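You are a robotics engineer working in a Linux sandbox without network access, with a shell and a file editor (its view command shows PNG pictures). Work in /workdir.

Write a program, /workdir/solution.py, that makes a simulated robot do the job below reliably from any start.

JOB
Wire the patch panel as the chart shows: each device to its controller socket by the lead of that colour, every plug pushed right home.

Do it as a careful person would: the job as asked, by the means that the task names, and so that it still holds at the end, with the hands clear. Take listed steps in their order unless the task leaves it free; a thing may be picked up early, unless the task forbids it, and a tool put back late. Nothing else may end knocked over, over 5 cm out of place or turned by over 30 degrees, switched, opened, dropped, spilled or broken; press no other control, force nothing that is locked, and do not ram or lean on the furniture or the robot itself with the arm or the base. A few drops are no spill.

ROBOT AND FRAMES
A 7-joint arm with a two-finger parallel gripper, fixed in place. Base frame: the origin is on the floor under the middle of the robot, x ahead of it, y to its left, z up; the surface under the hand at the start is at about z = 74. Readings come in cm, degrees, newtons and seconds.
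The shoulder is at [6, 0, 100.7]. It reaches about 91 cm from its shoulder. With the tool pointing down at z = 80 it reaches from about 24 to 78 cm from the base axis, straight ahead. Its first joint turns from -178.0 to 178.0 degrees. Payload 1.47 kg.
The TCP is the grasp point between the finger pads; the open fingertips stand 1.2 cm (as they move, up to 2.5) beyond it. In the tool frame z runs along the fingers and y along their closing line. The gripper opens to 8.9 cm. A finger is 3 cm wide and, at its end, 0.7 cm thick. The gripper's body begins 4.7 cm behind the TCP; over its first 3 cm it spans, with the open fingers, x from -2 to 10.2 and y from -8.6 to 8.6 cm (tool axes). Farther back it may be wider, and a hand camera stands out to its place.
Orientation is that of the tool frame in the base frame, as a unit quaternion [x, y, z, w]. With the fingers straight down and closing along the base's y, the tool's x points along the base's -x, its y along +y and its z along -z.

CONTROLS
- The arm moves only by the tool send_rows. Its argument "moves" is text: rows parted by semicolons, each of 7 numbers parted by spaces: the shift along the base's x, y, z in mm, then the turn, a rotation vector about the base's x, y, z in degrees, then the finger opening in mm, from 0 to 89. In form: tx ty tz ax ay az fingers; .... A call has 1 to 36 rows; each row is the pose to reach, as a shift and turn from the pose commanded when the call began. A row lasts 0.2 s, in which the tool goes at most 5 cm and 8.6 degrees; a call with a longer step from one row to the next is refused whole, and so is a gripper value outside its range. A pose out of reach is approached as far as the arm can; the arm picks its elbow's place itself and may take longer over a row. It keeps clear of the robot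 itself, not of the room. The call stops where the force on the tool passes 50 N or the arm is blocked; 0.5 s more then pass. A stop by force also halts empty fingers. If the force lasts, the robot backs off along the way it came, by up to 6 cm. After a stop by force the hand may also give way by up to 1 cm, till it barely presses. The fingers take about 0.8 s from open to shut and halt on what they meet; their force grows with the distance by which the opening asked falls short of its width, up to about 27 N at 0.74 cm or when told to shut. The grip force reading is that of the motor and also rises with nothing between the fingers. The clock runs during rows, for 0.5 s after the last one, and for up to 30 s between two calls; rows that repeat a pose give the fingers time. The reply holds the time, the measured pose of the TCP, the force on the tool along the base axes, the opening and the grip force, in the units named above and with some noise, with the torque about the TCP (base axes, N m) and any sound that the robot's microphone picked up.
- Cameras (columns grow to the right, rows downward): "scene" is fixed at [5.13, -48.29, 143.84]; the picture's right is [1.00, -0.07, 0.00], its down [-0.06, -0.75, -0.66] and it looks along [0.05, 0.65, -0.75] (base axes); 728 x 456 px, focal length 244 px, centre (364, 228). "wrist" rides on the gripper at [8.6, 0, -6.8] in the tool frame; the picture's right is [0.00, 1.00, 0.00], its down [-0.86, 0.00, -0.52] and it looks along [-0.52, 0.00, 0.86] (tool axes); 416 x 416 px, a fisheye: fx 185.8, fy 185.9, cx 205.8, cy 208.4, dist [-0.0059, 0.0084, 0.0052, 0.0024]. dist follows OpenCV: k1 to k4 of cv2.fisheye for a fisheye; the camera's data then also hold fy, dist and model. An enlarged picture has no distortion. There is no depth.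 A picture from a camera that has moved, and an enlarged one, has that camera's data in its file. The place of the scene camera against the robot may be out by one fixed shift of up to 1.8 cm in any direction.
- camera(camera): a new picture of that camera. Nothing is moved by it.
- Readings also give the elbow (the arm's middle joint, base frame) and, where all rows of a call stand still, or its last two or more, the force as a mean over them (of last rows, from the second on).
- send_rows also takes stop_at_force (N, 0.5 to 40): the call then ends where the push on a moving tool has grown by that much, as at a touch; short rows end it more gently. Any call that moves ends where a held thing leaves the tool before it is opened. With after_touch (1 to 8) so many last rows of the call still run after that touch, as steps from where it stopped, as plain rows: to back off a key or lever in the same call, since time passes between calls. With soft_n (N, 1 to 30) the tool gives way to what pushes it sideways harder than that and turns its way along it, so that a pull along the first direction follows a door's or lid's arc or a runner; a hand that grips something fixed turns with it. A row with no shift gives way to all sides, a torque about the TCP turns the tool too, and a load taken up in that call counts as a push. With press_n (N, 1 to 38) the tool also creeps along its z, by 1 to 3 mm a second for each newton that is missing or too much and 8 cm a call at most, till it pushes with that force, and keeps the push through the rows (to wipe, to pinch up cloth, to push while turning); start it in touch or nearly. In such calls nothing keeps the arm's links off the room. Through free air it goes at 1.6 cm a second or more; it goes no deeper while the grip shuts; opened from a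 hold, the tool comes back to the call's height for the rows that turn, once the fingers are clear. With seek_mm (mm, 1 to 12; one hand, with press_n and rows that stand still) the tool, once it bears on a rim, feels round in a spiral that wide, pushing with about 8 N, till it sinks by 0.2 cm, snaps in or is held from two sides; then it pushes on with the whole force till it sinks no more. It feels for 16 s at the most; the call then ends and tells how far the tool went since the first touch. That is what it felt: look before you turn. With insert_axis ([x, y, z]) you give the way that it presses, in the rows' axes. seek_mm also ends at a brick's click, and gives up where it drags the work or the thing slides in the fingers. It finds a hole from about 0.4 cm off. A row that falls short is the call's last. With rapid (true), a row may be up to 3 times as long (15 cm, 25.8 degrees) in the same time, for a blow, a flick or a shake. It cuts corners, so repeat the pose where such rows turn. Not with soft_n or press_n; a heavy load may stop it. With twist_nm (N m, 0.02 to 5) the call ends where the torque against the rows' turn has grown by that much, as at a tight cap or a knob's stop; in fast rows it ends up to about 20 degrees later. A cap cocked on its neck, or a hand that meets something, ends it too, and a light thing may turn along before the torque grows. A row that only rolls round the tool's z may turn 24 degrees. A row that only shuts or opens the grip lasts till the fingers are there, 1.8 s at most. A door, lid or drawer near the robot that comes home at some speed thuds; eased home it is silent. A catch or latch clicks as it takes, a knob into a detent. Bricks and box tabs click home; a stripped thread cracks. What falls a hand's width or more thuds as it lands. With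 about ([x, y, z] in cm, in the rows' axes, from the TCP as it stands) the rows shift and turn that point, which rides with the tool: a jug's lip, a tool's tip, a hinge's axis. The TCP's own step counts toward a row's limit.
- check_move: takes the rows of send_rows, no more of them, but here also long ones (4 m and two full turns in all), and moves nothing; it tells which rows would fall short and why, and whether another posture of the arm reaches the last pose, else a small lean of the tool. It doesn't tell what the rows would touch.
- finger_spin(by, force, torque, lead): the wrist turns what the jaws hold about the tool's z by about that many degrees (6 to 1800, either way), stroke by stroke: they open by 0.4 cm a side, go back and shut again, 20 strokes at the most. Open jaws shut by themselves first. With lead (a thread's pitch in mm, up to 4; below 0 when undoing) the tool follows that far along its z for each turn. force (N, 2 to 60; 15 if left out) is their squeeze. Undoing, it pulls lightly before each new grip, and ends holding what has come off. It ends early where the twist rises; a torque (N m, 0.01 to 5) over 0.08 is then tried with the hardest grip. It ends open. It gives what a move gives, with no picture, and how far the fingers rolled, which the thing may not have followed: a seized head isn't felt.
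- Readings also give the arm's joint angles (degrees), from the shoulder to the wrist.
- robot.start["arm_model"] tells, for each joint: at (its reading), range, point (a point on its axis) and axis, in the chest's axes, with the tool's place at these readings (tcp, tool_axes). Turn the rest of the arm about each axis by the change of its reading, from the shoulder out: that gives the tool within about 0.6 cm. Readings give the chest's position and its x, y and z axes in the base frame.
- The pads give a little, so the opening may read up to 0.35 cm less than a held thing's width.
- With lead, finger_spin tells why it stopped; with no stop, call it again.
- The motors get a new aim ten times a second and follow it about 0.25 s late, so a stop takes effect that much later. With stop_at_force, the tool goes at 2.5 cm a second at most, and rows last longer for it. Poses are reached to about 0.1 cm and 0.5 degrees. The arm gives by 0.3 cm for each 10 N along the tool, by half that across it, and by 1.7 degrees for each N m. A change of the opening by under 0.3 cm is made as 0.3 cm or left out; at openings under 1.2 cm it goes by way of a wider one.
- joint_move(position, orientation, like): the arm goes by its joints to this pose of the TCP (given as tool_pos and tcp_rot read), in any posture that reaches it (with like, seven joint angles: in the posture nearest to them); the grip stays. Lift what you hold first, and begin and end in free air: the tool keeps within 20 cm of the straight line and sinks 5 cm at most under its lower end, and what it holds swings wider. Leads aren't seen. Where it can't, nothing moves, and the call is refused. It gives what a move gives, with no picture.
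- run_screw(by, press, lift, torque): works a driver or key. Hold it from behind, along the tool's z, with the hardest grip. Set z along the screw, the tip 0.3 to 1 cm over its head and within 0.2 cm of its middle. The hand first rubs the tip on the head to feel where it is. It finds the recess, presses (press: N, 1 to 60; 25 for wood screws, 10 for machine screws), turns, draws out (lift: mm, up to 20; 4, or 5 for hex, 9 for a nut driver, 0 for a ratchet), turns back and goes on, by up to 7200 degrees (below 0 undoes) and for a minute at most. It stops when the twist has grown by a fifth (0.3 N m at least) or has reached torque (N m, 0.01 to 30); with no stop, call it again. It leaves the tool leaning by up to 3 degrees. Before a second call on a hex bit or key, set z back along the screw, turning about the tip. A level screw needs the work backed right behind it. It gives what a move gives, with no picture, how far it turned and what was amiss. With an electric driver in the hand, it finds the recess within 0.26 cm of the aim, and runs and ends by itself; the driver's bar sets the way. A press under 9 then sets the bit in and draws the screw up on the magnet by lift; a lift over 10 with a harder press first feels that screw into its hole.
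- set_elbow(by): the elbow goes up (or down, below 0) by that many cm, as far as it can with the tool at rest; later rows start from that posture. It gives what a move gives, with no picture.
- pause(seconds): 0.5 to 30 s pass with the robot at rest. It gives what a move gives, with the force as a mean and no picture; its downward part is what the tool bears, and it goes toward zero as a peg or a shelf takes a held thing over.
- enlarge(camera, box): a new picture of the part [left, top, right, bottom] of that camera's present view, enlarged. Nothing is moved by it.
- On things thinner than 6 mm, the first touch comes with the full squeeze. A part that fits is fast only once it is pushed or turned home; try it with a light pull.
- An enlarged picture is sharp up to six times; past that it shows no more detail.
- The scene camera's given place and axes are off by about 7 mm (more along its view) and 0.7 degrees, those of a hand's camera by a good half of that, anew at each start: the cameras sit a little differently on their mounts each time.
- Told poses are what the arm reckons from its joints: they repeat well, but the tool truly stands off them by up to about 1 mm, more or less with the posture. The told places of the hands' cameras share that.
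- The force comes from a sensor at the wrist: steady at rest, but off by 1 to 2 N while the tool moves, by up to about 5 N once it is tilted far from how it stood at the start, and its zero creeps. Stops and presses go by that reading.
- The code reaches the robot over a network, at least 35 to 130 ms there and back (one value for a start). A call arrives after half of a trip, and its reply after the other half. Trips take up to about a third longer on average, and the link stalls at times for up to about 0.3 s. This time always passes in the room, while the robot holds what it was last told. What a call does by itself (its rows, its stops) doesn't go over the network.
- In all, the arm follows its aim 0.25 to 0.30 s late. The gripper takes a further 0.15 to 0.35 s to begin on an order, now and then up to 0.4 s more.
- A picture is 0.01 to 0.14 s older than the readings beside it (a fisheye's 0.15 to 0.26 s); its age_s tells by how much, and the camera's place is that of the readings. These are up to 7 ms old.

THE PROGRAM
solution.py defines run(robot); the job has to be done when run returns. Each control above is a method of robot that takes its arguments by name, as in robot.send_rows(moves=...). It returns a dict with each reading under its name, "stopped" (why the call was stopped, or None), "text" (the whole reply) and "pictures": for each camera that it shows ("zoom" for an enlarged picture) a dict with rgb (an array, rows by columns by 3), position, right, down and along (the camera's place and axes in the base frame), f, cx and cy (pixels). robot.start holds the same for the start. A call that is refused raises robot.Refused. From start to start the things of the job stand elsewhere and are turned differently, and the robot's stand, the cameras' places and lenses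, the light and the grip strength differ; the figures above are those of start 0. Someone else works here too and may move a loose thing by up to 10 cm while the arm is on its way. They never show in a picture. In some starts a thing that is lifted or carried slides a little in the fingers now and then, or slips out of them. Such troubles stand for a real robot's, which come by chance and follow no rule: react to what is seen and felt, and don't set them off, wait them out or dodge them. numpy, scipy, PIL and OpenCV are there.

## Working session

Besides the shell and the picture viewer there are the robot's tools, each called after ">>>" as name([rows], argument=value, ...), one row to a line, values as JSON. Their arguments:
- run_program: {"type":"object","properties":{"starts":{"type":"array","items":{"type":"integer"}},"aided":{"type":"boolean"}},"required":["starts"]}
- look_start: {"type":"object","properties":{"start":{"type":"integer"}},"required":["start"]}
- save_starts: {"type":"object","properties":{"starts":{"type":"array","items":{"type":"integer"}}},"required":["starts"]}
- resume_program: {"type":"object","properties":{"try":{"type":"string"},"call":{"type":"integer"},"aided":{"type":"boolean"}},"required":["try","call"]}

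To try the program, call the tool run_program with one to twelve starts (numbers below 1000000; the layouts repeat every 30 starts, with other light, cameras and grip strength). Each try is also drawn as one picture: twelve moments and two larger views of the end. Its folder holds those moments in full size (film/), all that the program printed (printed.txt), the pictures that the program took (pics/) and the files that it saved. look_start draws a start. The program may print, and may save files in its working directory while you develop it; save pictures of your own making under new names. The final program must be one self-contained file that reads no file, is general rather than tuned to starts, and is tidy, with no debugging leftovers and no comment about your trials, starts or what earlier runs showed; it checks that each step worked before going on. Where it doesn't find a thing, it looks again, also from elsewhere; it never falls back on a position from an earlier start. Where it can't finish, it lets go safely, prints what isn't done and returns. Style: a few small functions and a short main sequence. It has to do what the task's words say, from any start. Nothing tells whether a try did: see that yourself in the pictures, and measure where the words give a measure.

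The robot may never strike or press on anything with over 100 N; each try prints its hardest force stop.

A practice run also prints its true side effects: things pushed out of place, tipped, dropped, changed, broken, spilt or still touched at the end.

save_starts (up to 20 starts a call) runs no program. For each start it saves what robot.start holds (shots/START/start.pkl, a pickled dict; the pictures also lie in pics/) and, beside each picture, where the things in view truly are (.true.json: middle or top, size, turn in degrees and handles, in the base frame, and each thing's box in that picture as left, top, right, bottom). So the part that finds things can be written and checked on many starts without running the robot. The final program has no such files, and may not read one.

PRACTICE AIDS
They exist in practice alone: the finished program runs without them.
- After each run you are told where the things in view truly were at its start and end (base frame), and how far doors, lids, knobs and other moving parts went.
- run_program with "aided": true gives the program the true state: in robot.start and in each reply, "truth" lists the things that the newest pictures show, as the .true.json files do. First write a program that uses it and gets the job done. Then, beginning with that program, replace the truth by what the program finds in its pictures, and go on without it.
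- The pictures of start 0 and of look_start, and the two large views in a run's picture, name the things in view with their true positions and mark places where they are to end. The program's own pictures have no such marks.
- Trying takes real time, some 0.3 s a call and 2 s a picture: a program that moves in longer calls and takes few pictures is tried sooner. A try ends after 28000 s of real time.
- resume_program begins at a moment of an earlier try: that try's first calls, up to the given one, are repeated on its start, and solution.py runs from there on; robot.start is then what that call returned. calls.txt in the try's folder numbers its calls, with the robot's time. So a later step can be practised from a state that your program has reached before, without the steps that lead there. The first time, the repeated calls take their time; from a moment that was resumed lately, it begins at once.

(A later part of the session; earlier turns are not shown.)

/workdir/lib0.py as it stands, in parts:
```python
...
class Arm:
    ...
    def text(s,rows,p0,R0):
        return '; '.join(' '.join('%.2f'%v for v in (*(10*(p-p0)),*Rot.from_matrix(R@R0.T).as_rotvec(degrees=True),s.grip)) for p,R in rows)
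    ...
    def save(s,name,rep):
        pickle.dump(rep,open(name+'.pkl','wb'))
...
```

>>> run_program(starts=[122,123,124,125,126,127,128,129,130,131,132,133], aided=false)

```text
start 122: the program ran to its end; ended at 1371 s after 688 calls; force stops 0; side effects: none; picture: runs/032_start122/film.png
truly, at the start (base frame, cm): patch lead middle [50.5, 43.6, 74.2]; plug middle [39.6, 41.5, 74.6], turned -80.0 degrees; plug middle [40.3, 37.6, 74.6], turned -80.0 degrees; patch lead middle [69.5, 40.9, 74.2]; plug middle [58.2, 43.8, 74.6], turned -94.0 degrees; plug middle [57.9, 39.8, 74.6], turned -94.0 degrees; patch lead middle [58.5, 31.5, 74.2]; plug middle [47.0, 30.8, 74.6], turned -81.0 degrees; plug middle [47.7, 26.9, 74.6], turned -81.0 degrees; patch lead middle [62.4, -14.0, 74.2]; plug middle [51.1, -11.3, 74.6], turned -93.0 degrees; plug middle [50.8, -15.3, 74.6], turned -93.0 degrees; patch lead middle [51.0, -24.6, 74.4]; plug middle [40.7, -19.0, 74.6], turned -110.0 degrees; plug middle [39.4, -22.8, 74.6], turned -107.0 degrees; patch lead middle [55.2, -24.3, 74.6]
truly, at the end (base frame, cm): patch lead middle [61.2, 1.7, 81.2]; plug middle [58.8, 7.6, 78.5], turned 128.0 degrees; plug middle [51.8, -2.0, 78.5], turned -19.0 degrees; patch lead middle [54.2, 22.9, 80.5]; plug middle [58.8, 22.0, 78.5], turned 101.0 degrees; plug middle [51.8, 17.2, 78.5], turned -37.0 degrees; patch lead middle [55.6, 7.1, 81.8]; plug middle [51.8, 2.8, 78.5], turned -18.0 degrees; plug middle [58.8, -2.0, 78.5], turned 6.0 degrees; patch lead middle [58.4, 16.4, 80.0]; plug middle [51.8, 22.0, 78.5], turned -142.0 degrees; plug middle [58.8, 12.5, 78.5], turned 93.0 degrees; patch lead middle [52.5, 6.8, 80.3]; plug middle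 [51.8, 7.6, 78.5], turned -146.0 degrees; plug middle [58.8, 2.8, 78.5], turned 64.0 degrees; patch lead middle [57.4, 8.4, 81.5]
Every lead is plugged in as the chart shows.

start 123: the program ran to its end; ended at 1755 s after 906 calls; force stops 0; side effects: none; picture: runs/032_start123/film.png
truly, at the start (base frame, cm): patch lead middle [52.1, 40.5, 74.2]; plug middle [41.2, 42.1, 74.6], turned -78.0 degrees; plug middle [40.3, 37.9, 74.6], turned -92.0 degrees; patch lead middle [61.6, 41.3, 74.3]; plug middle [49.7, 39.6, 74.7], turned -75.0 degrees; plug middle [51.8, 35.2, 74.7], turned -70.0 degrees; patch lead middle [46.9, 21.6, 74.2]; plug middle [37.9, 20.6, 74.6], turned -109.0 degrees; plug middle [36.6, 16.8, 74.6], turned -109.0 degrees; patch lead middle [45.9, -12.1, 74.3]; plug middle [36.8, -6.8, 74.6], turned -60.0 degrees; plug middle [38.8, -10.3, 74.6], turned -60.0 degrees; patch lead middle [54.9, -21.2, 74.2]; plug middle [46.1, -13.4, 74.6], turned -122.0 degrees; plug middle [44.0, -16.8, 74.6], turned -122.0 degrees; patch lead middle [57.7, -33.7, 74.2]
truly, at the end (base frame, cm): patch lead middle [56.3, 1.7, 80.7]; plug middle [58.8, 2.6, 78.5], turned 155.0 degrees; plug middle [51.8, -7.0, 78.5], turned -26.0 degrees; patch lead middle [57.4, 17.8, 79.8]; plug middle [58.8, 17.0, 78.5], turned 79.0 degrees; plug middle [51.8, 12.2, 78.5], turned -34.0 degrees; patch lead middle [56.2, 0.4, 81.7]; plug middle [58.8, -7.0, 78.5], turned -36.0 degrees; plug middle [51.8, -2.2, 78.5], turned -12.0 degrees; patch lead middle [61.4, 11.0, 80.5]; plug middle [51.8, 17.0, 78.5], turned -161.0 degrees; plug middle [58.8, 7.4, 78.5], turned -34.0 degrees; patch lead middle [55.0, 5.4, 80.2]; plug middle [58.8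, -2.2, 78.6], turned -78.0 degrees; plug middle [51.8, 2.6, 78.5], turned -163.0 degrees; patch lead middle [54.8, 3.2, 79.6]
Every lead is plugged in as the chart shows.

start 124: the program ran to its end; ended at 1495 s after 767 calls; force stops 0; side effects: none; picture: runs/032_start124/film.png
truly, at the start (base frame, cm): patch lead middle [53.3, 53.5, 74.2]; plug middle [42.1, 50.2, 74.6], turned -64.0 degrees; plug middle [43.9, 46.6, 74.6], turned -64.0 degrees; patch lead middle [75.0, 36.9, 74.2]; plug middle [65.7, 43.9, 74.6], turned -117.0 degrees; plug middle [63.9, 40.4, 74.6], turned -117.0 degrees; patch lead middle [55.5, 30.8, 74.2]; plug middle [44.5, 32.6, 74.6], turned -99.0 degrees; plug middle [43.9, 28.7, 74.6], turned -99.0 degrees; patch lead middle [58.6, -13.9, 74.2]; plug middle [47.3, -11.1, 74.6], turned -94.0 degrees; plug middle [47.1, -15.1, 74.6], turned -94.0 degrees; patch lead middle [54.1, -30.1, 74.2]; plug middle [45.6, -22.1, 74.6], turned -124.0 degrees; plug middle [43.4, -25.4, 74.6], turned -124.0 degrees; patch lead middle [74.0, -29.5, 74.2]
truly, at the end (base frame, cm): patch lead middle [63.1, 3.6, 81.8]; plug middle [63.8, 7.6, 78.5], turned 81.0 degrees; plug middle [56.8, -2.0, 78.5], turned -31.0 degrees; patch lead middle [59.1, 17.6, 81.4]; plug middle [63.8, 22.0, 78.5], turned 67.0 degrees; plug middle [56.8, 17.2, 78.5], turned -37.0 degrees; patch lead middle [64.6, 4.7, 79.9]; plug middle [63.8, -2.0, 78.5], turned -152.0 degrees; plug middle [56.8, 2.8, 78.5], turned -24.0 degrees; patch lead middle [62.0, 14.7, 79.9]; plug middle [56.8, 22.0, 78.5], turned -142.0 degrees; plug middle [63.8, 12.5, 78.6], turned 98.0 degrees; patch lead middle [62.8, 1.8, 80.2]; plug middle [56.8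, 7.6, 78.5], turned -158.0 degrees; plug middle [63.8, 2.8, 78.5], turned 93.0 degrees; patch lead middle [63.8, 8.6, 81.7]
Every lead is plugged in as the chart shows.

start 125: the program ran to its end; ended at 1610 s after 787 calls; force stops 0; side effects: none; picture: runs/032_start125/film.png
truly, at the start (base frame, cm): patch lead middle [58.2, 29.6, 74.2]; plug middle [46.9, 32.1, 74.6], turned -92.0 degrees; plug middle [46.7, 28.1, 74.6], turned -92.0 degrees; patch lead middle [48.2, 16.9, 74.3]; plug middle [36.9, 16.1, 74.6], turned -81.0 degrees; plug middle [37.5, 12.1, 74.6], turned -81.0 degrees; patch lead middle [60.0, 21.1, 74.2]; plug middle [49.2, 16.8, 74.6], turned -58.0 degrees; plug middle [51.3, 13.3, 74.6], turned -58.0 degrees; patch lead middle [49.7, -28.9, 74.2]; plug middle [38.7, -24.8, 74.6], turned -78.0 degrees; plug middle [40.3, -27.5, 74.6], turned -87.0 degrees; patch lead middle [54.5, -42.7, 74.2]; plug middle [43.7, -38.2, 74.6], turned -103.0 degrees; plug middle [42.8, -42.1, 74.6], turned -103.0 degrees; patch lead middle [69.7, -48.0, 74.2]
truly, at the end (base frame, cm): patch lead middle [58.7, -16.3, 81.2]; plug middle [58.8, -12.4, 78.5], turned 71.0 degrees; plug middle [51.8, -22.0, 78.5], turned -31.0 degrees; patch lead middle [58.5, 3.0, 79.9]; plug middle [58.8, 2.1, 78.5], turned 62.0 degrees; plug middle [51.8, -2.8, 78.5], turned -35.0 degrees; patch lead middle [60.2, -14.8, 80.8]; plug middle [51.8, -17.2, 78.5], turned -16.0 degrees; plug middle [58.8, -22.0, 78.5], turned -121.0 degrees; patch lead middle [59.9, -1.2, 81.0]; plug middle [51.8, 2.0, 78.5], turned -166.0 degrees; plug middle [58.8, -7.6, 78.5], turned -42.0 degrees; patch lead middle [57.7, -17.9, 79.6]; plug middle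 [51.8, -12.4, 78.6], turned -158.0 degrees; plug middle [58.8, -17.2, 78.5], turned 104.0 degrees; patch lead middle [56.9, -11.9, 80.7]
Every lead is plugged in as the chart shows.

start 126: the program ran to its end; ended at 2477 s after 1325 calls; force stops 0; side effects: none; picture: runs/032_start126/film.png
truly, at the start (base frame, cm): patch lead middle [49.1, 40.9, 74.2]; plug middle [40.7, 49.0, 74.6], turned -124.0 degrees; plug middle [38.5, 45.7, 74.6], turned -124.0 degrees; patch lead middle [45.7, 23.8, 76.5]; plug middle [37.7, 31.4, 74.6], turned -125.0 degrees; plug middle [35.4, 28.1, 74.6], turned -125.0 degrees; patch lead middle [65.9, 38.2, 74.2]; plug middle [54.3, 37.1, 74.7], turned -76.0 degrees; plug middle [55.3, 33.3, 74.6], turned -75.0 degrees; patch lead middle [51.9, -13.1, 74.2]; plug middle [40.8, -9.6, 74.6], turned -98.0 degrees; plug middle [40.2, -13.6, 74.6], turned -98.0 degrees; patch lead middle [60.6, -17.7, 74.2]; plug middle [49.0, -19.5, 74.6], turned -71.0 degrees; plug middle [50.4, -23.3, 74.6], turned -70.0 degrees; patch lead middle [54.0, -41.2, 74.2]
truly, at the end (base frame, cm): patch lead middle [55.3, 6.1, 82.2]; plug middle [58.8, 7.6, 78.5], turned -80.0 degrees; plug middle [51.8, -2.0, 78.5], turned -28.0 degrees; patch lead middle [56.7, 22.8, 79.3]; plug middle [58.8, 22.0, 78.5], turned 156.0 degrees; plug middle [51.8, 17.2, 78.5], turned -18.0 degrees; patch lead middle [58.7, 6.6, 80.6]; plug middle [58.8, -2.0, 78.6], turned -157.0 degrees; plug middle [51.8, 2.8, 78.6], turned -23.0 degrees; patch lead middle [53.7, 20.6, 80.4]; plug middle [51.8, 22.0, 78.5], turned -143.0 degrees; plug middle [58.8, 12.4, 78.5], turned 112.0 degrees; patch lead middle [52.0, 8.1, 80.5]; plug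 middle [51.8, 7.6, 78.5], turned -146.0 degrees; plug middle [58.8, 2.8, 78.5], turned 112.0 degrees; patch lead middle [60.4, 10.1, 80.6]
Every lead is plugged in as the chart shows.

start 127: the program ran to its end; ended at 1704 s after 832 calls; force stops 0; side effects: none; picture: runs/032_start127/film.png
truly, at the start (base frame, cm): patch lead middle [68.8, 37.4, 74.2]; plug middle [60.7, 45.9, 74.6], turned -127.0 degrees; plug middle [58.3, 42.7, 74.6], turned -127.0 degrees; patch lead middle [53.9, 20.3, 74.2]; plug middle [42.2, 21.0, 74.6], turned -84.0 degrees; plug middle [42.7, 17.1, 74.6], turned -84.0 degrees; patch lead middle [68.1, 20.0, 74.3]; plug middle [57.6, 24.8, 74.6], turned -108.0 degrees; plug middle [56.4, 21.0, 74.6], turned -108.0 degrees; patch lead middle [77.7, -25.0, 74.2]; plug middle [68.6, -24.8, 74.6], turned -90.0 degrees; plug middle [68.6, -28.8, 74.6], turned -90.0 degrees; patch lead middle [62.5, -29.9, 74.3]; plug middle [52.2, -24.1, 74.6], turned -104.0 degrees; plug middle [51.2, -28.0, 74.6], turned -104.0 degrees; patch lead middle [53.8, -34.3, 74.2]
truly, at the end (base frame, cm): patch lead middle [63.4, -6.5, 80.9]; plug middle [63.8, -2.4, 78.5], turned 78.0 degrees; plug middle [56.8, -12.0, 78.5], turned -35.0 degrees; patch lead middle [57.4, 8.1, 80.6]; plug middle [63.8, 12.0, 78.5], turned 69.0 degrees; plug middle [56.8, 7.2, 78.5], turned -34.0 degrees; patch lead middle [55.6, -13.1, 79.8]; plug middle [63.8, -12.0, 78.5], turned -6.0 degrees; plug middle [56.8, -7.2, 78.5], turned 176.0 degrees; patch lead middle [64.4, 8.6, 80.3]; plug middle [56.8, 12.0, 78.5], turned -124.0 degrees; plug middle [63.8, 2.4, 78.5], turned 78.0 degrees; patch lead middle [62.3, -8.2, 79.4];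 plug middle [56.8, -2.4, 78.5], turned -156.0 degrees; plug middle [63.8, -7.2, 78.5], turned 110.0 degrees; patch lead middle [61.9, -2.1, 83.3]
Every lead is plugged in as the chart shows.

start 128: the program ran to its end; ended at 1848 s after 970 calls; force stops 0; side effects: none; picture: runs/032_start128/film.png
truly, at the start (base frame, cm): patch lead middle [52.7, 23.1, 74.2]; plug middle [41.6, 24.3, 74.6], turned -79.0 degrees; plug middle [40.9, 20.1, 74.6], turned -88.0 degrees; patch lead middle [62.4, 22.6, 74.4]; plug middle [51.6, 26.7, 74.7], turned -102.0 degrees; plug middle [51.1, 24.6, 74.6], turned -107.0 degrees; patch lead middle [46.3, 7.0, 74.2]; plug middle [36.1, 4.1, 74.6], turned -83.0 degrees; plug middle [36.6, 0.1, 74.6], turned -83.0 degrees; patch lead middle [50.8, -42.3, 74.2]; plug middle [43.3, -33.3, 74.6], turned -126.0 degrees; plug middle [40.8, -36.5, 74.6], turned -129.0 degrees; patch lead middle [53.4, -41.0, 74.5]; plug middle [41.7, -42.9, 74.7], turned -67.0 degrees; plug middle [43.3, -46.8, 74.7], turned -73.0 degrees; patch lead middle [64.9, -47.8, 74.2]
truly, at the end (base frame, cm): patch lead middle [51.0, -14.1, 81.3]; plug middle [51.8, -22.0, 78.5], turned -20.0 degrees; plug middle [58.8, -12.4, 78.5], turned -96.0 degrees; patch lead middle [57.2, 2.5, 79.7]; plug middle [58.8, 2.0, 78.5], turned 102.0 degrees; plug middle [51.8, -2.8, 78.5], turned -30.0 degrees; patch lead middle [57.5, -14.7, 81.2]; plug middle [58.8, -22.0, 78.6], turned -39.0 degrees; plug middle [51.8, -17.2, 78.5], turned -3.0 degrees; patch lead middle [52.7, -4.3, 80.6]; plug middle [51.8, 2.0, 78.5], turned -144.0 degrees; plug middle [58.8, -7.6, 78.5], turned 116.0 degrees; patch lead middle [53.4, -12.5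, 80.5]; plug middle [51.8, -12.4, 78.5], turned -146.0 degrees; plug middle [58.8, -17.2, 78.5], turned 19.0 degrees; patch lead middle [58.8, -10.2, 81.4]
Every lead is plugged in as the chart shows.

start 129: the program ran to its end; ended at 1385 s after 687 calls; force stops 0; side effects: none; picture: runs/032_start129/film.png
truly, at the start (base frame, cm): patch lead middle [49.2, 38.3, 74.2]; plug middle [37.8, 40.8, 74.6], turned -92.0 degrees; plug middle [37.7, 36.7, 74.6], turned -92.0 degrees; patch lead middle [60.3, 27.8, 74.7]; plug middle [50.8, 34.1, 74.6], turned -116.0 degrees; plug middle [49.0, 30.5, 74.6], turned -116.0 degrees; patch lead middle [71.9, 31.1, 74.2]; plug middle [60.8, 27.5, 74.6], turned -62.0 degrees; plug middle [62.7, 24.0, 74.6], turned -62.0 degrees; patch lead middle [71.8, -18.3, 74.2]; plug middle [60.6, -21.3, 74.6], turned -65.0 degrees; plug middle [62.3, -24.9, 74.6], turned -65.0 degrees; patch lead middle [50.3, -25.5, 74.2]; plug middle [38.6, -25.3, 74.6], turned -81.0 degrees; plug middle [39.2, -29.2, 74.6], turned -81.0 degrees; patch lead middle [70.1, -40.8, 74.2]
truly, at the end (base frame, cm): patch lead middle [59.1, -6.2, 80.8]; plug middle [58.8, -2.4, 78.5], turned 91.0 degrees; plug middle [51.8, -12.0, 78.5], turned -30.0 degrees; patch lead middle [58.0, 11.8, 80.0]; plug middle [58.8, 12.0, 78.5], turned 71.0 degrees; plug middle [51.8, 7.2, 78.5], turned -23.0 degrees; patch lead middle [59.6, -4.5, 83.8]; plug middle [58.8, -12.0, 78.5], turned 177.0 degrees; plug middle [51.8, -7.2, 78.5], turned -33.0 degrees; patch lead middle [56.6, 5.0, 80.4]; plug middle [51.8, 12.0, 78.5], turned -143.0 degrees; plug middle [58.8, 2.4, 78.6], turned 108.0 degrees; patch lead middle [57.2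, -8.2, 79.7]; plug middle [51.8, -2.4, 78.5], turned -153.0 degrees; plug middle [58.8, -7.2, 78.5], turned 100.0 degrees; patch lead middle [57.4, 0.0, 79.7]
Every lead is plugged in as the chart shows.

start 130: the program ran to its end; ended at 1862 s after 912 calls; force stops 0; side effects: none; picture: runs/032_start130/film.png
truly, at the start (base frame, cm): patch lead middle [52.3, 34.4, 74.2]; plug middle [41.6, 30.1, 74.6], turned -62.0 degrees; plug middle [43.5, 26.6, 74.6], turned -62.0 degrees; patch lead middle [68.5, 27.3, 74.2]; plug middle [60.2, 35.5, 74.6], turned -125.0 degrees; plug middle [57.9, 32.2, 74.6], turned -125.0 degrees; patch lead middle [59.7, 21.6, 74.2]; plug middle [48.0, 20.7, 74.6], turned -75.0 degrees; plug middle [49.1, 16.8, 74.6], turned -75.0 degrees; patch lead middle [74.1, -24.8, 75.9]; plug middle [63.5, -22.9, 74.6], turned -101.0 degrees; plug middle [62.7, -26.9, 74.6], turned -101.0 degrees; patch lead middle [69.9, -27.6, 74.2]; plug middle [59.7, -33.4, 74.6], turned -50.0 degrees; plug middle [62.3, -36.4, 74.6], turned -50.0 degrees; patch lead middle [65.0, -41.0, 74.2]
truly, at the end (base frame, cm): patch lead middle [65.9, -7.9, 81.3]; plug middle [63.8, -2.4, 78.5], turned 103.0 degrees; plug middle [56.8, -12.0, 78.5], turned -20.0 degrees; patch lead middle [62.2, 12.8, 79.5]; plug middle [63.8, 12.0, 78.5], turned 121.0 degrees; plug middle [56.8, 7.2, 78.5], turned -35.0 degrees; patch lead middle [64.0, -4.5, 80.9]; plug middle [63.8, -12.0, 78.5], turned -177.0 degrees; plug middle [56.8, -7.2, 78.5], turned -28.0 degrees; patch lead middle [60.3, 5.9, 80.0]; plug middle [56.8, 12.0, 78.5], turned -121.0 degrees; plug middle [63.8, 2.4, 78.5], turned 39.0 degrees; patch lead middle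 [59.6, -1.6, 80.5]; plug middle [56.8, -2.4, 78.5], turned -143.0 degrees; plug middle [63.8, -7.2, 78.5], turned 116.0 degrees; patch lead middle [64.3, 0.1, 80.7]
Every lead is plugged in as the chart shows.

start 131: the program ran to its end; ended at 3504 s after 1675 calls; force stops 0; side effects: none; picture: runs/032_start131/film.png
truly, at the start (base frame, cm): patch lead middle [68.8, 46.7, 74.2]; plug middle [59.5, 53.6, 74.6], turned -117.0 degrees; plug middle [57.7, 50.0, 74.6], turned -117.0 degrees; patch lead middle [53.7, 47.1, 74.2]; plug middle [41.9, 46.7, 74.6], turned -56.0 degrees; plug middle [44.1, 43.4, 74.6], turned -56.0 degrees; patch lead middle [55.1, 33.7, 74.2]; plug middle [43.5, 34.6, 74.6], turned -85.0 degrees; plug middle [43.8, 30.6, 74.6], turned -85.0 degrees; patch lead middle [55.6, -9.3, 74.3]; plug middle [43.9, -8.5, 74.6], turned -75.0 degrees; plug middle [44.9, -12.4, 74.6], turned -75.0 degrees; patch lead middle [62.5, -17.0, 74.2]; plug middle [50.9, -18.8, 74.6], turned -71.0 degrees; plug middle [52.2, -22.6, 74.6], turned -71.0 degrees; patch lead middle [51.1, -31.4, 74.2]
truly, at the end (base frame, cm): patch lead middle [50.3, 4.5, 80.5]; plug middle [51.8, -2.0, 78.5], turned -19.0 degrees; plug middle [58.8, 7.6, 78.5], turned -106.0 degrees; patch lead middle [56.0, 16.0, 82.5]; plug middle [51.8, 17.2, 78.5], turned -143.0 degrees; plug middle [58.8, 22.0, 78.5], turned 10.0 degrees; patch lead middle [59.8, 5.2, 81.5]; plug middle [58.8, -2.0, 78.5], turned -176.0 degrees; plug middle [51.8, 2.8, 78.5], turned -26.0 degrees; patch lead middle [59.2, 14.9, 80.3]; plug middle [51.8, 22.0, 78.6], turned -156.0 degrees; plug middle [58.8, 12.4, 78.6], turned 93.0 degrees; patch lead middle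 [50.8, 6.0, 81.3]; plug middle [51.8, 7.6, 78.5], turned -146.0 degrees; plug middle [58.8, 2.8, 78.5], turned 116.0 degrees; patch lead middle [53.2, 8.5, 83.5]
Every lead is plugged in as the chart shows.

start 132: the program ran to its end; ended at 1407 s after 714 calls; force stops 0; side effects: none; picture: runs/032_start132/film.png
truly, at the start (base frame, cm): patch lead middle [48.4, 27.3, 74.2]; plug middle [40.7, 36.0, 74.6], turned -129.0 degrees; plug middle [38.2, 32.9, 74.6], turned -129.0 degrees; patch lead middle [68.9, 35.1, 74.2]; plug middle [57.4, 37.2, 74.6], turned -90.0 degrees; plug middle [57.4, 33.2, 74.6], turned -90.0 degrees; patch lead middle [58.2, 19.5, 74.2]; plug middle [47.8, 22.5, 74.6], turned -112.0 degrees; plug middle [46.4, 18.8, 74.6], turned -112.0 degrees; patch lead middle [50.9, -20.2, 74.2]; plug middle [39.6, -16.9, 74.6], turned -92.0 degrees; plug middle [39.5, -20.9, 74.6], turned -92.0 degrees; patch lead middle [71.3, -32.2, 74.2]; plug middle [59.6, -32.8, 74.6], turned -77.0 degrees; plug middle [60.5, -36.7, 74.6], turned -77.0 degrees; patch lead middle [50.1, -43.2, 74.2]
truly, at the end (base frame, cm): patch lead middle [52.2, -4.2, 80.4]; plug middle [51.8, -12.0, 78.5], turned -19.0 degrees; plug middle [58.8, -2.4, 78.5], turned -93.0 degrees; patch lead middle [55.2, 15.3, 80.5]; plug middle [58.8, 12.0, 78.5], turned -143.0 degrees; plug middle [51.8, 7.2, 78.5], turned -36.0 degrees; patch lead middle [54.7, -2.6, 83.4]; plug middle [51.8, -7.2, 78.5], turned -2.0 degrees; plug middle [58.8, -12.0, 78.5], turned -13.0 degrees; patch lead middle [58.3, 6.4, 80.2]; plug middle [51.8, 12.0, 78.5], turned -157.0 degrees; plug middle [58.8, 2.4, 78.5], turned 91.0 degrees; patch lead middle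 [52.9, -2.2, 80.5]; plug middle [51.8, -2.4, 78.5], turned -144.0 degrees; plug middle [58.8, -7.2, 78.5], turned 116.0 degrees; patch lead middle [57.7, -1.7, 80.9]
Every lead is plugged in as the chart shows.

start 133: the program ran to its end; ended at 1643 s after 854 calls; force stops 0; side effects: none; picture: runs/032_start133/film.png
truly, at the start (base frame, cm): patch lead middle [51.5, 39.4, 74.2]; plug middle [42.2, 46.6, 74.6], turned -119.0 degrees; plug middle [40.4, 43.0, 74.6], turned -119.0 degrees; patch lead middle [62.5, 36.6, 74.5]; plug middle [51.1, 38.8, 74.7], turned -92.0 degrees; plug middle [51.0, 35.2, 74.7], turned -87.0 degrees; patch lead middle [60.6, 32.2, 74.2]; plug middle [48.9, 30.5, 74.6], turned -79.0 degrees; plug middle [50.6, 27.0, 74.6], turned -74.0 degrees; patch lead middle [51.8, -20.3, 74.3]; plug middle [43.9, -11.8, 74.6], turned -127.0 degrees; plug middle [41.4, -15.0, 74.6], turned -125.0 degrees; patch lead middle [53.2, -26.8, 74.3]; plug middle [41.6, -27.9, 74.6], turned -76.0 degrees; plug middle [42.6, -31.7, 74.6], turned -75.0 degrees; patch lead middle [66.3, -34.0, 74.2]
truly, at the end (base frame, cm): patch lead middle [58.0, -0.8, 80.4]; plug middle [58.8, 2.6, 78.5], turned 66.0 degrees; plug middle [51.8, -7.0, 78.5], turned -19.0 degrees; patch lead middle [52.4, 13.3, 80.8]; plug middle [58.8, 17.0, 78.5], turned 63.0 degrees; plug middle [51.8, 12.2, 78.5], turned -34.0 degrees; patch lead middle [59.7, 0.3, 84.5]; plug middle [58.8, -7.0, 78.5], turned -169.0 degrees; plug middle [51.8, -2.2, 78.5], turned -22.0 degrees; patch lead middle [52.1, 10.0, 80.2]; plug middle [58.8, 7.4, 78.5], turned -65.0 degrees; plug middle [51.8, 17.0, 78.5], turned -156.0 degrees; patch lead middle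 [55.1, 7.1, 82.7]; plug middle [58.8, -2.2, 78.5], turned -59.0 degrees; plug middle [51.8, 2.6, 78.5], turned -75.0 degrees; patch lead middle [58.8, 4.7, 81.0]
Every lead is plugged in as the chart shows.
```

```bash
cd /workdir; ls runs/032_start122; ls runs/032_start122/pics | tail -n 5; tail -n 6 runs/032_start122/calls.txt | cut -c1-200; cat runs/032_start122/printed.txt; python - <<'E'
import glob
from PIL import Image, ImageDraw
runs=sorted(glob.glob('runs/032_start*'))
for half in (0,1):
    W=640
    im=Image.new('RGB',(3*W,2*W))
    for k,r in enumerate(runs[half*6:half*6+6]):
        p=sorted(glob.glob(r+'/pics/*zoom*.png')+glob.glob(r+'/pics/*zoom*.jpg'))
        if not p: print(r,'none'); continue
        a=Image.open(p[-1]).convert('RGB'); print(r,p[-1],a.size)
        a=a.resize((W,W)); ImageDraw.Draw(a).text((5,5),r[-3:],fill='magenta')
        im.paste(a,((k%3)*W,(k//3)*W))
    im.save(f'v/end{half}.jpg',quality=90)
E
```

```text
calls.txt
film
film.png
pics
printed.txt
solution.py
708_zoom.png
738_zoom.json
738_zoom.png
742_zoom.json
742_zoom.png
683 1360.6 s send_rows
684 1366.0 s joint_move
685 1367.2 s send_rows
686 1367.2 s enlarge
687 1368.3 s send_rows
688 1371.2 s joint_move
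Every lead is plugged in as the chart shows.
runs/032_start122 runs/032_start122/pics/742_zoom.png (416, 416)
runs/032_start123 runs/032_start123/pics/966_zoom.png (416, 416)
runs/032_start124 runs/032_start124/pics/825_zoom.png (416, 416)
runs/032_start125 runs/032_start125/pics/844_zoom.png (416, 416)
runs/032_start126 runs/032_start126/pics/975_zoom.png (416, 416)
runs/032_start127 runs/032_start127/pics/890_zoom.png (416, 416)
runs/032_start128 runs/032_start128/pics/999_zoom.png (416, 416)
runs/032_start129 runs/032_start129/pics/741_zoom.png (416, 416)
runs/032_start130 runs/032_start130/pics/972_zoom.png (416, 416)
runs/032_start131 runs/032_start131/pics/980_zoom.png (416, 416)
runs/032_start132 runs/032_start132/pics/769_zoom.png (416, 416)
runs/032_start133 runs/032_start133/pics/911_zoom.png (416, 416)
```

```bash
cd /workdir && cat > ends.py <<'E'
import glob,sys,os
from PIL import Image, ImageDraw
runs=sorted(glob.glob(f'runs/{sys.argv[1]}_start*'))
for part in range(0,len(runs),4):
    W=500
    im=Image.new('RGB',(4*W,2*W))
    for k,r in enumerate(runs[part:part+4]):
        p=sorted(glob.glob(r+'/pics/*zoom*.png'),key=lambda f:int(os.path.basename(f).split('_')[0]))
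        for j in (0,1):
            a=Image.open(p[-2+j]).convert('RGB').crop((20,40,396,416-0)).resize((W,W),Image.LANCZOS); ImageDraw.Draw(a).text((5,5),r[-3:],fill='magenta')
            im.paste(a,(k*W,j*W))
    im.save(f'v/end{part//4}.jpg',quality=90)
E
python ends.py 032
```

```text
(no output)
```

View /workdir/v/end0.jpg

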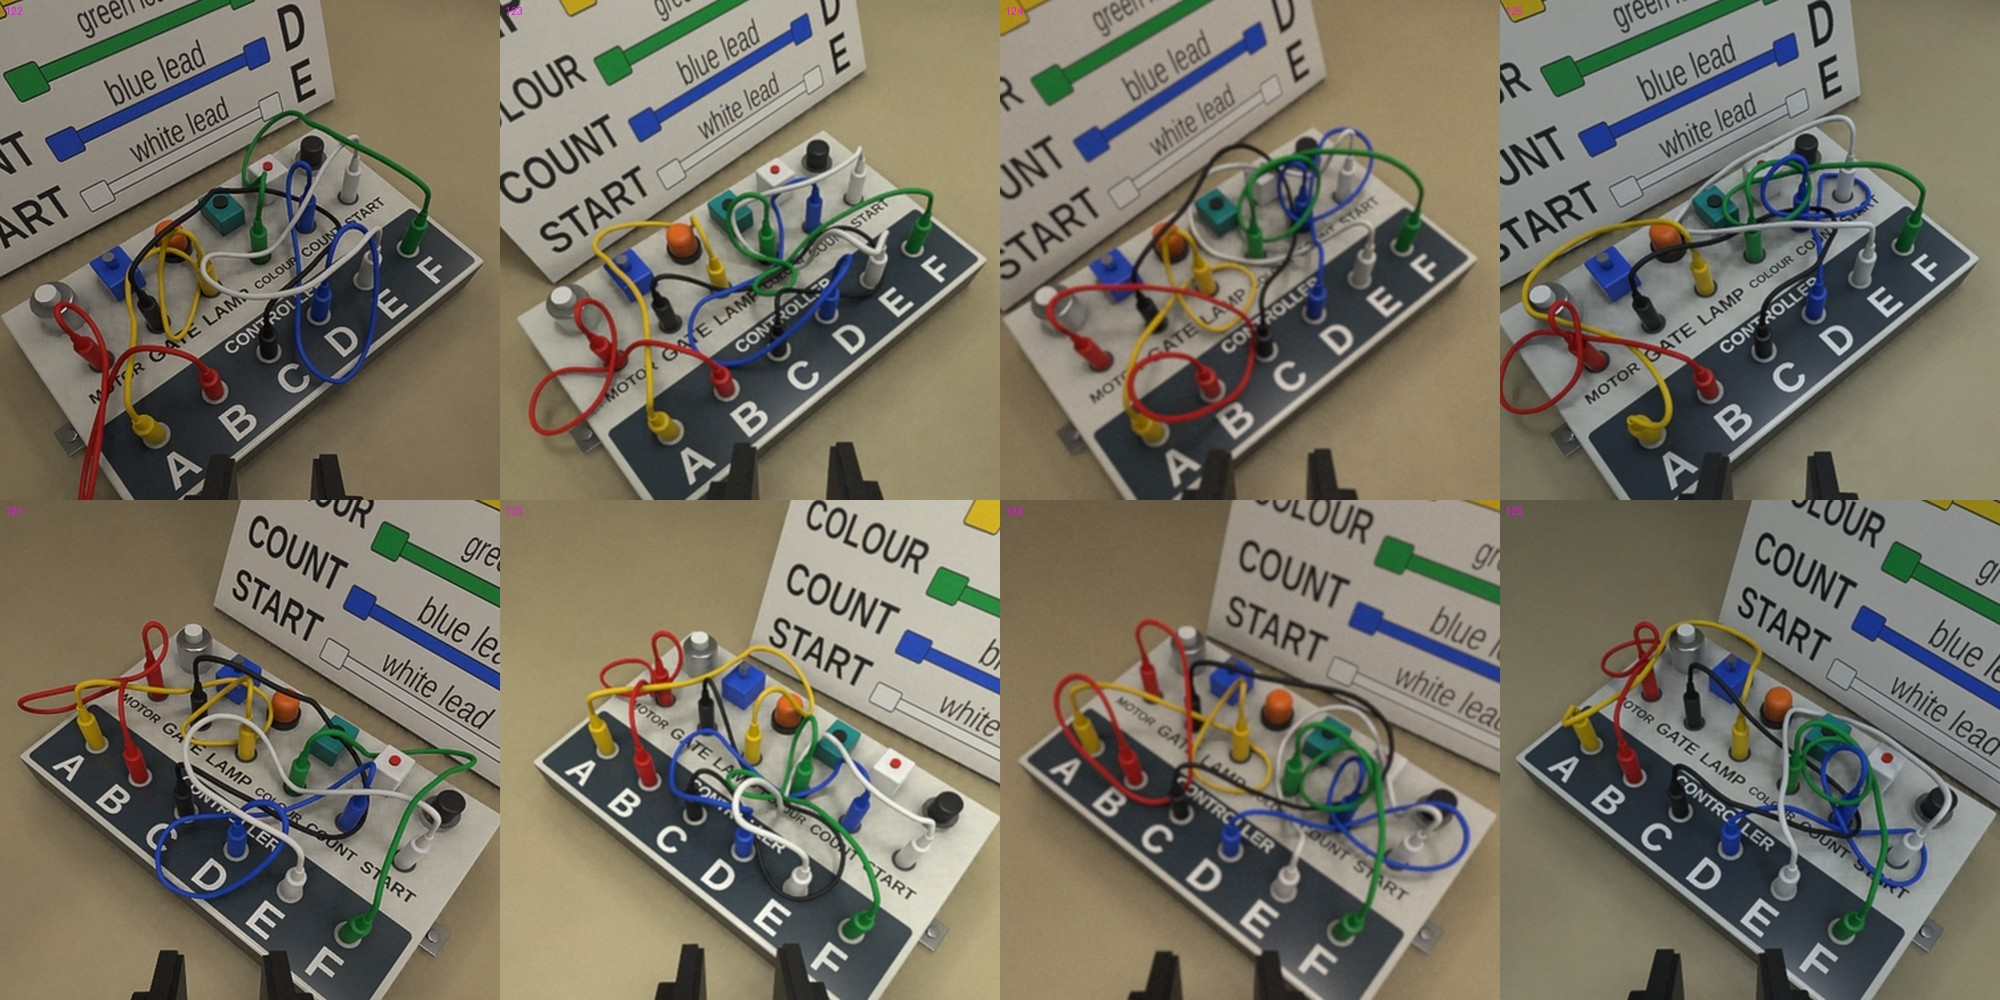

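View /workdir/v/end1.jpg

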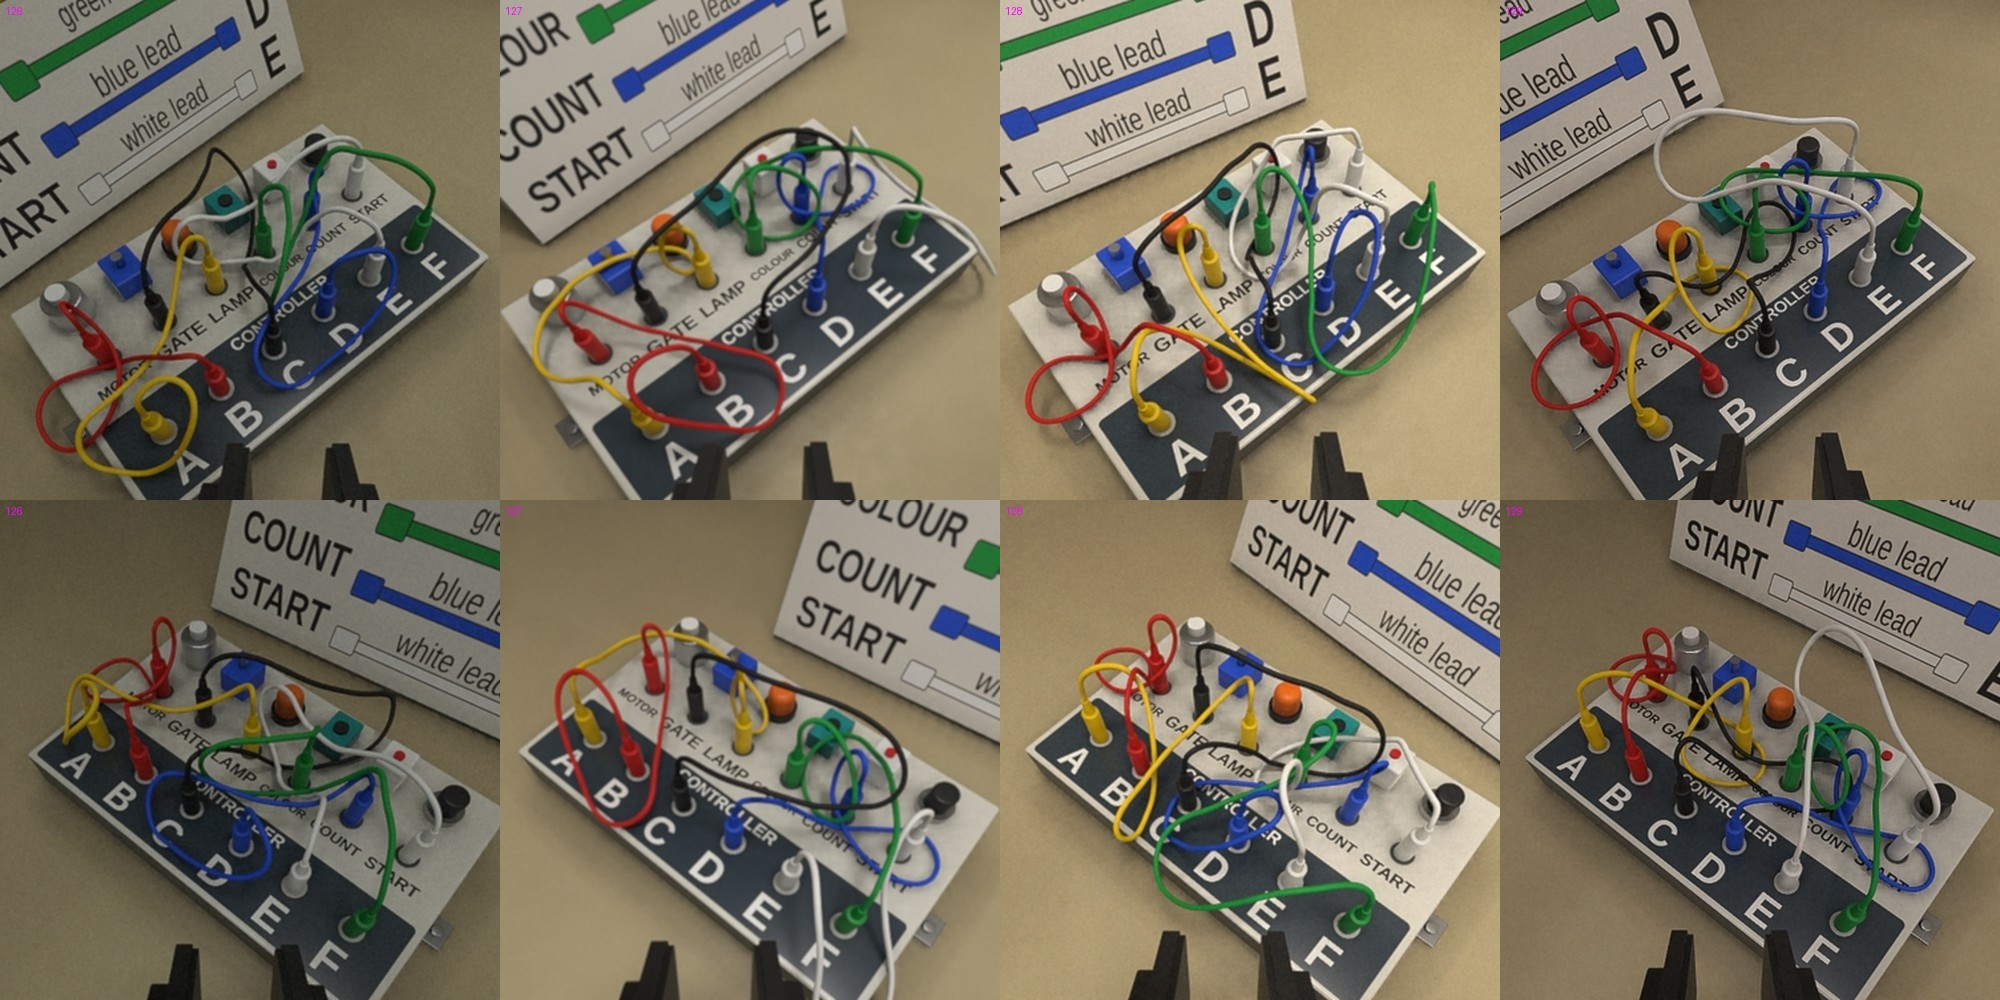

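View /workdir/v/end2.jpg

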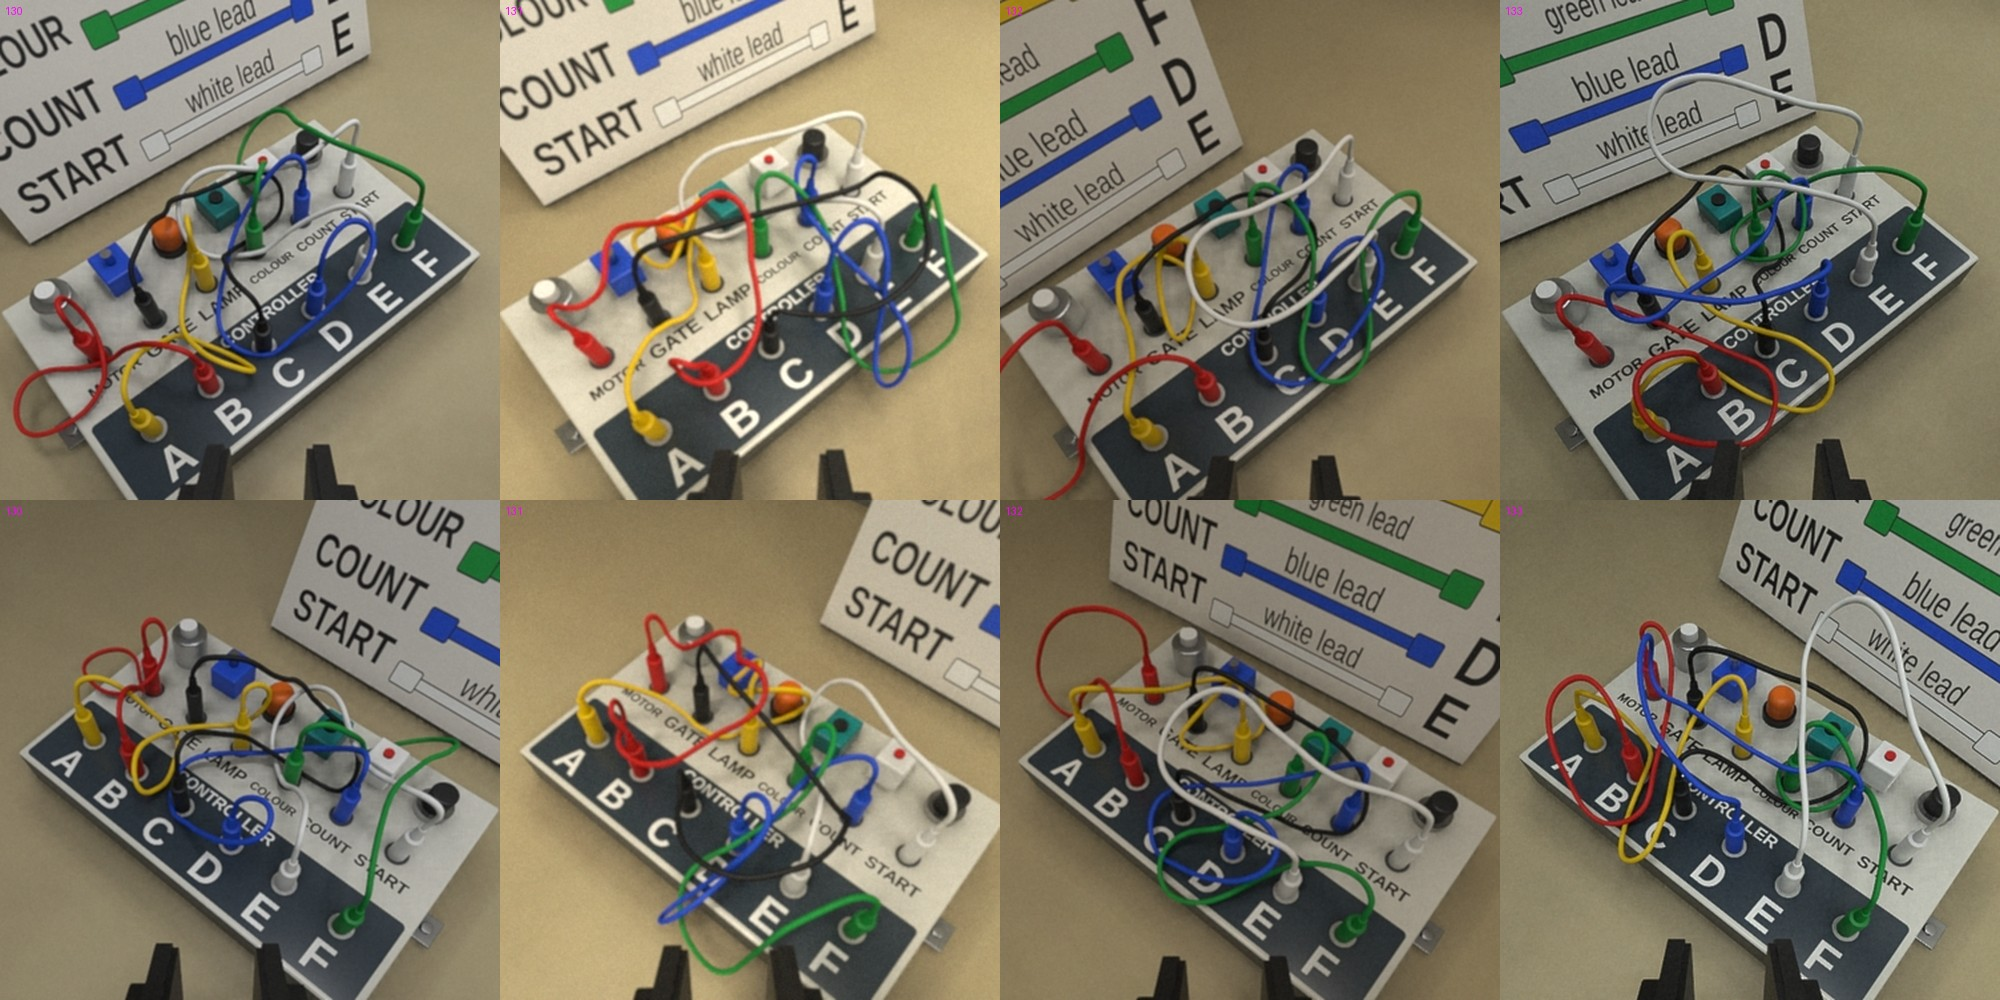

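```bash
cd /workdir && cat > pm.py <<'E'
import glob,sys,os
from PIL import Image, ImageDraw
r,lo,hi,cols,W=sys.argv[1],*map(int,sys.argv[2:6])
num=lambda f:int(os.path.basename(f).split('_')[0])
p=sorted(glob.glob(f'runs/{r}/pics/*zoom*.png'),key=num)
print(len(p))
p=list(enumerate(p))[lo:hi]
im=Image.new('RGB',(cols*W,-(-len(p)//cols)*W))
for k,(n,f) in enumerate(p):
    a=Image.open(f).convert('RGB').resize((W,W),Image.LANCZOS); ImageDraw.Draw(a).text((3,3),str(n),fill='magenta')
    im.paste(a,(k%cols*W,k//cols*W))
im.save(f'v/pm_{r}.jpg',quality=85)
E
python pm.py 032_start131 9 400 18 110; python pm.py 032_start126 9 400 16 120; for r in runs/032_*; do echo -n "$(basename $r | cut -c10-):$(ls $r/pics/*zoom.png | wc -l) "; done
```

```text
175
107
122:97 123:97 124:93 125:98 126:107 127:118 128:98 129:90 130:99 131:175 132:100 133:96 
```

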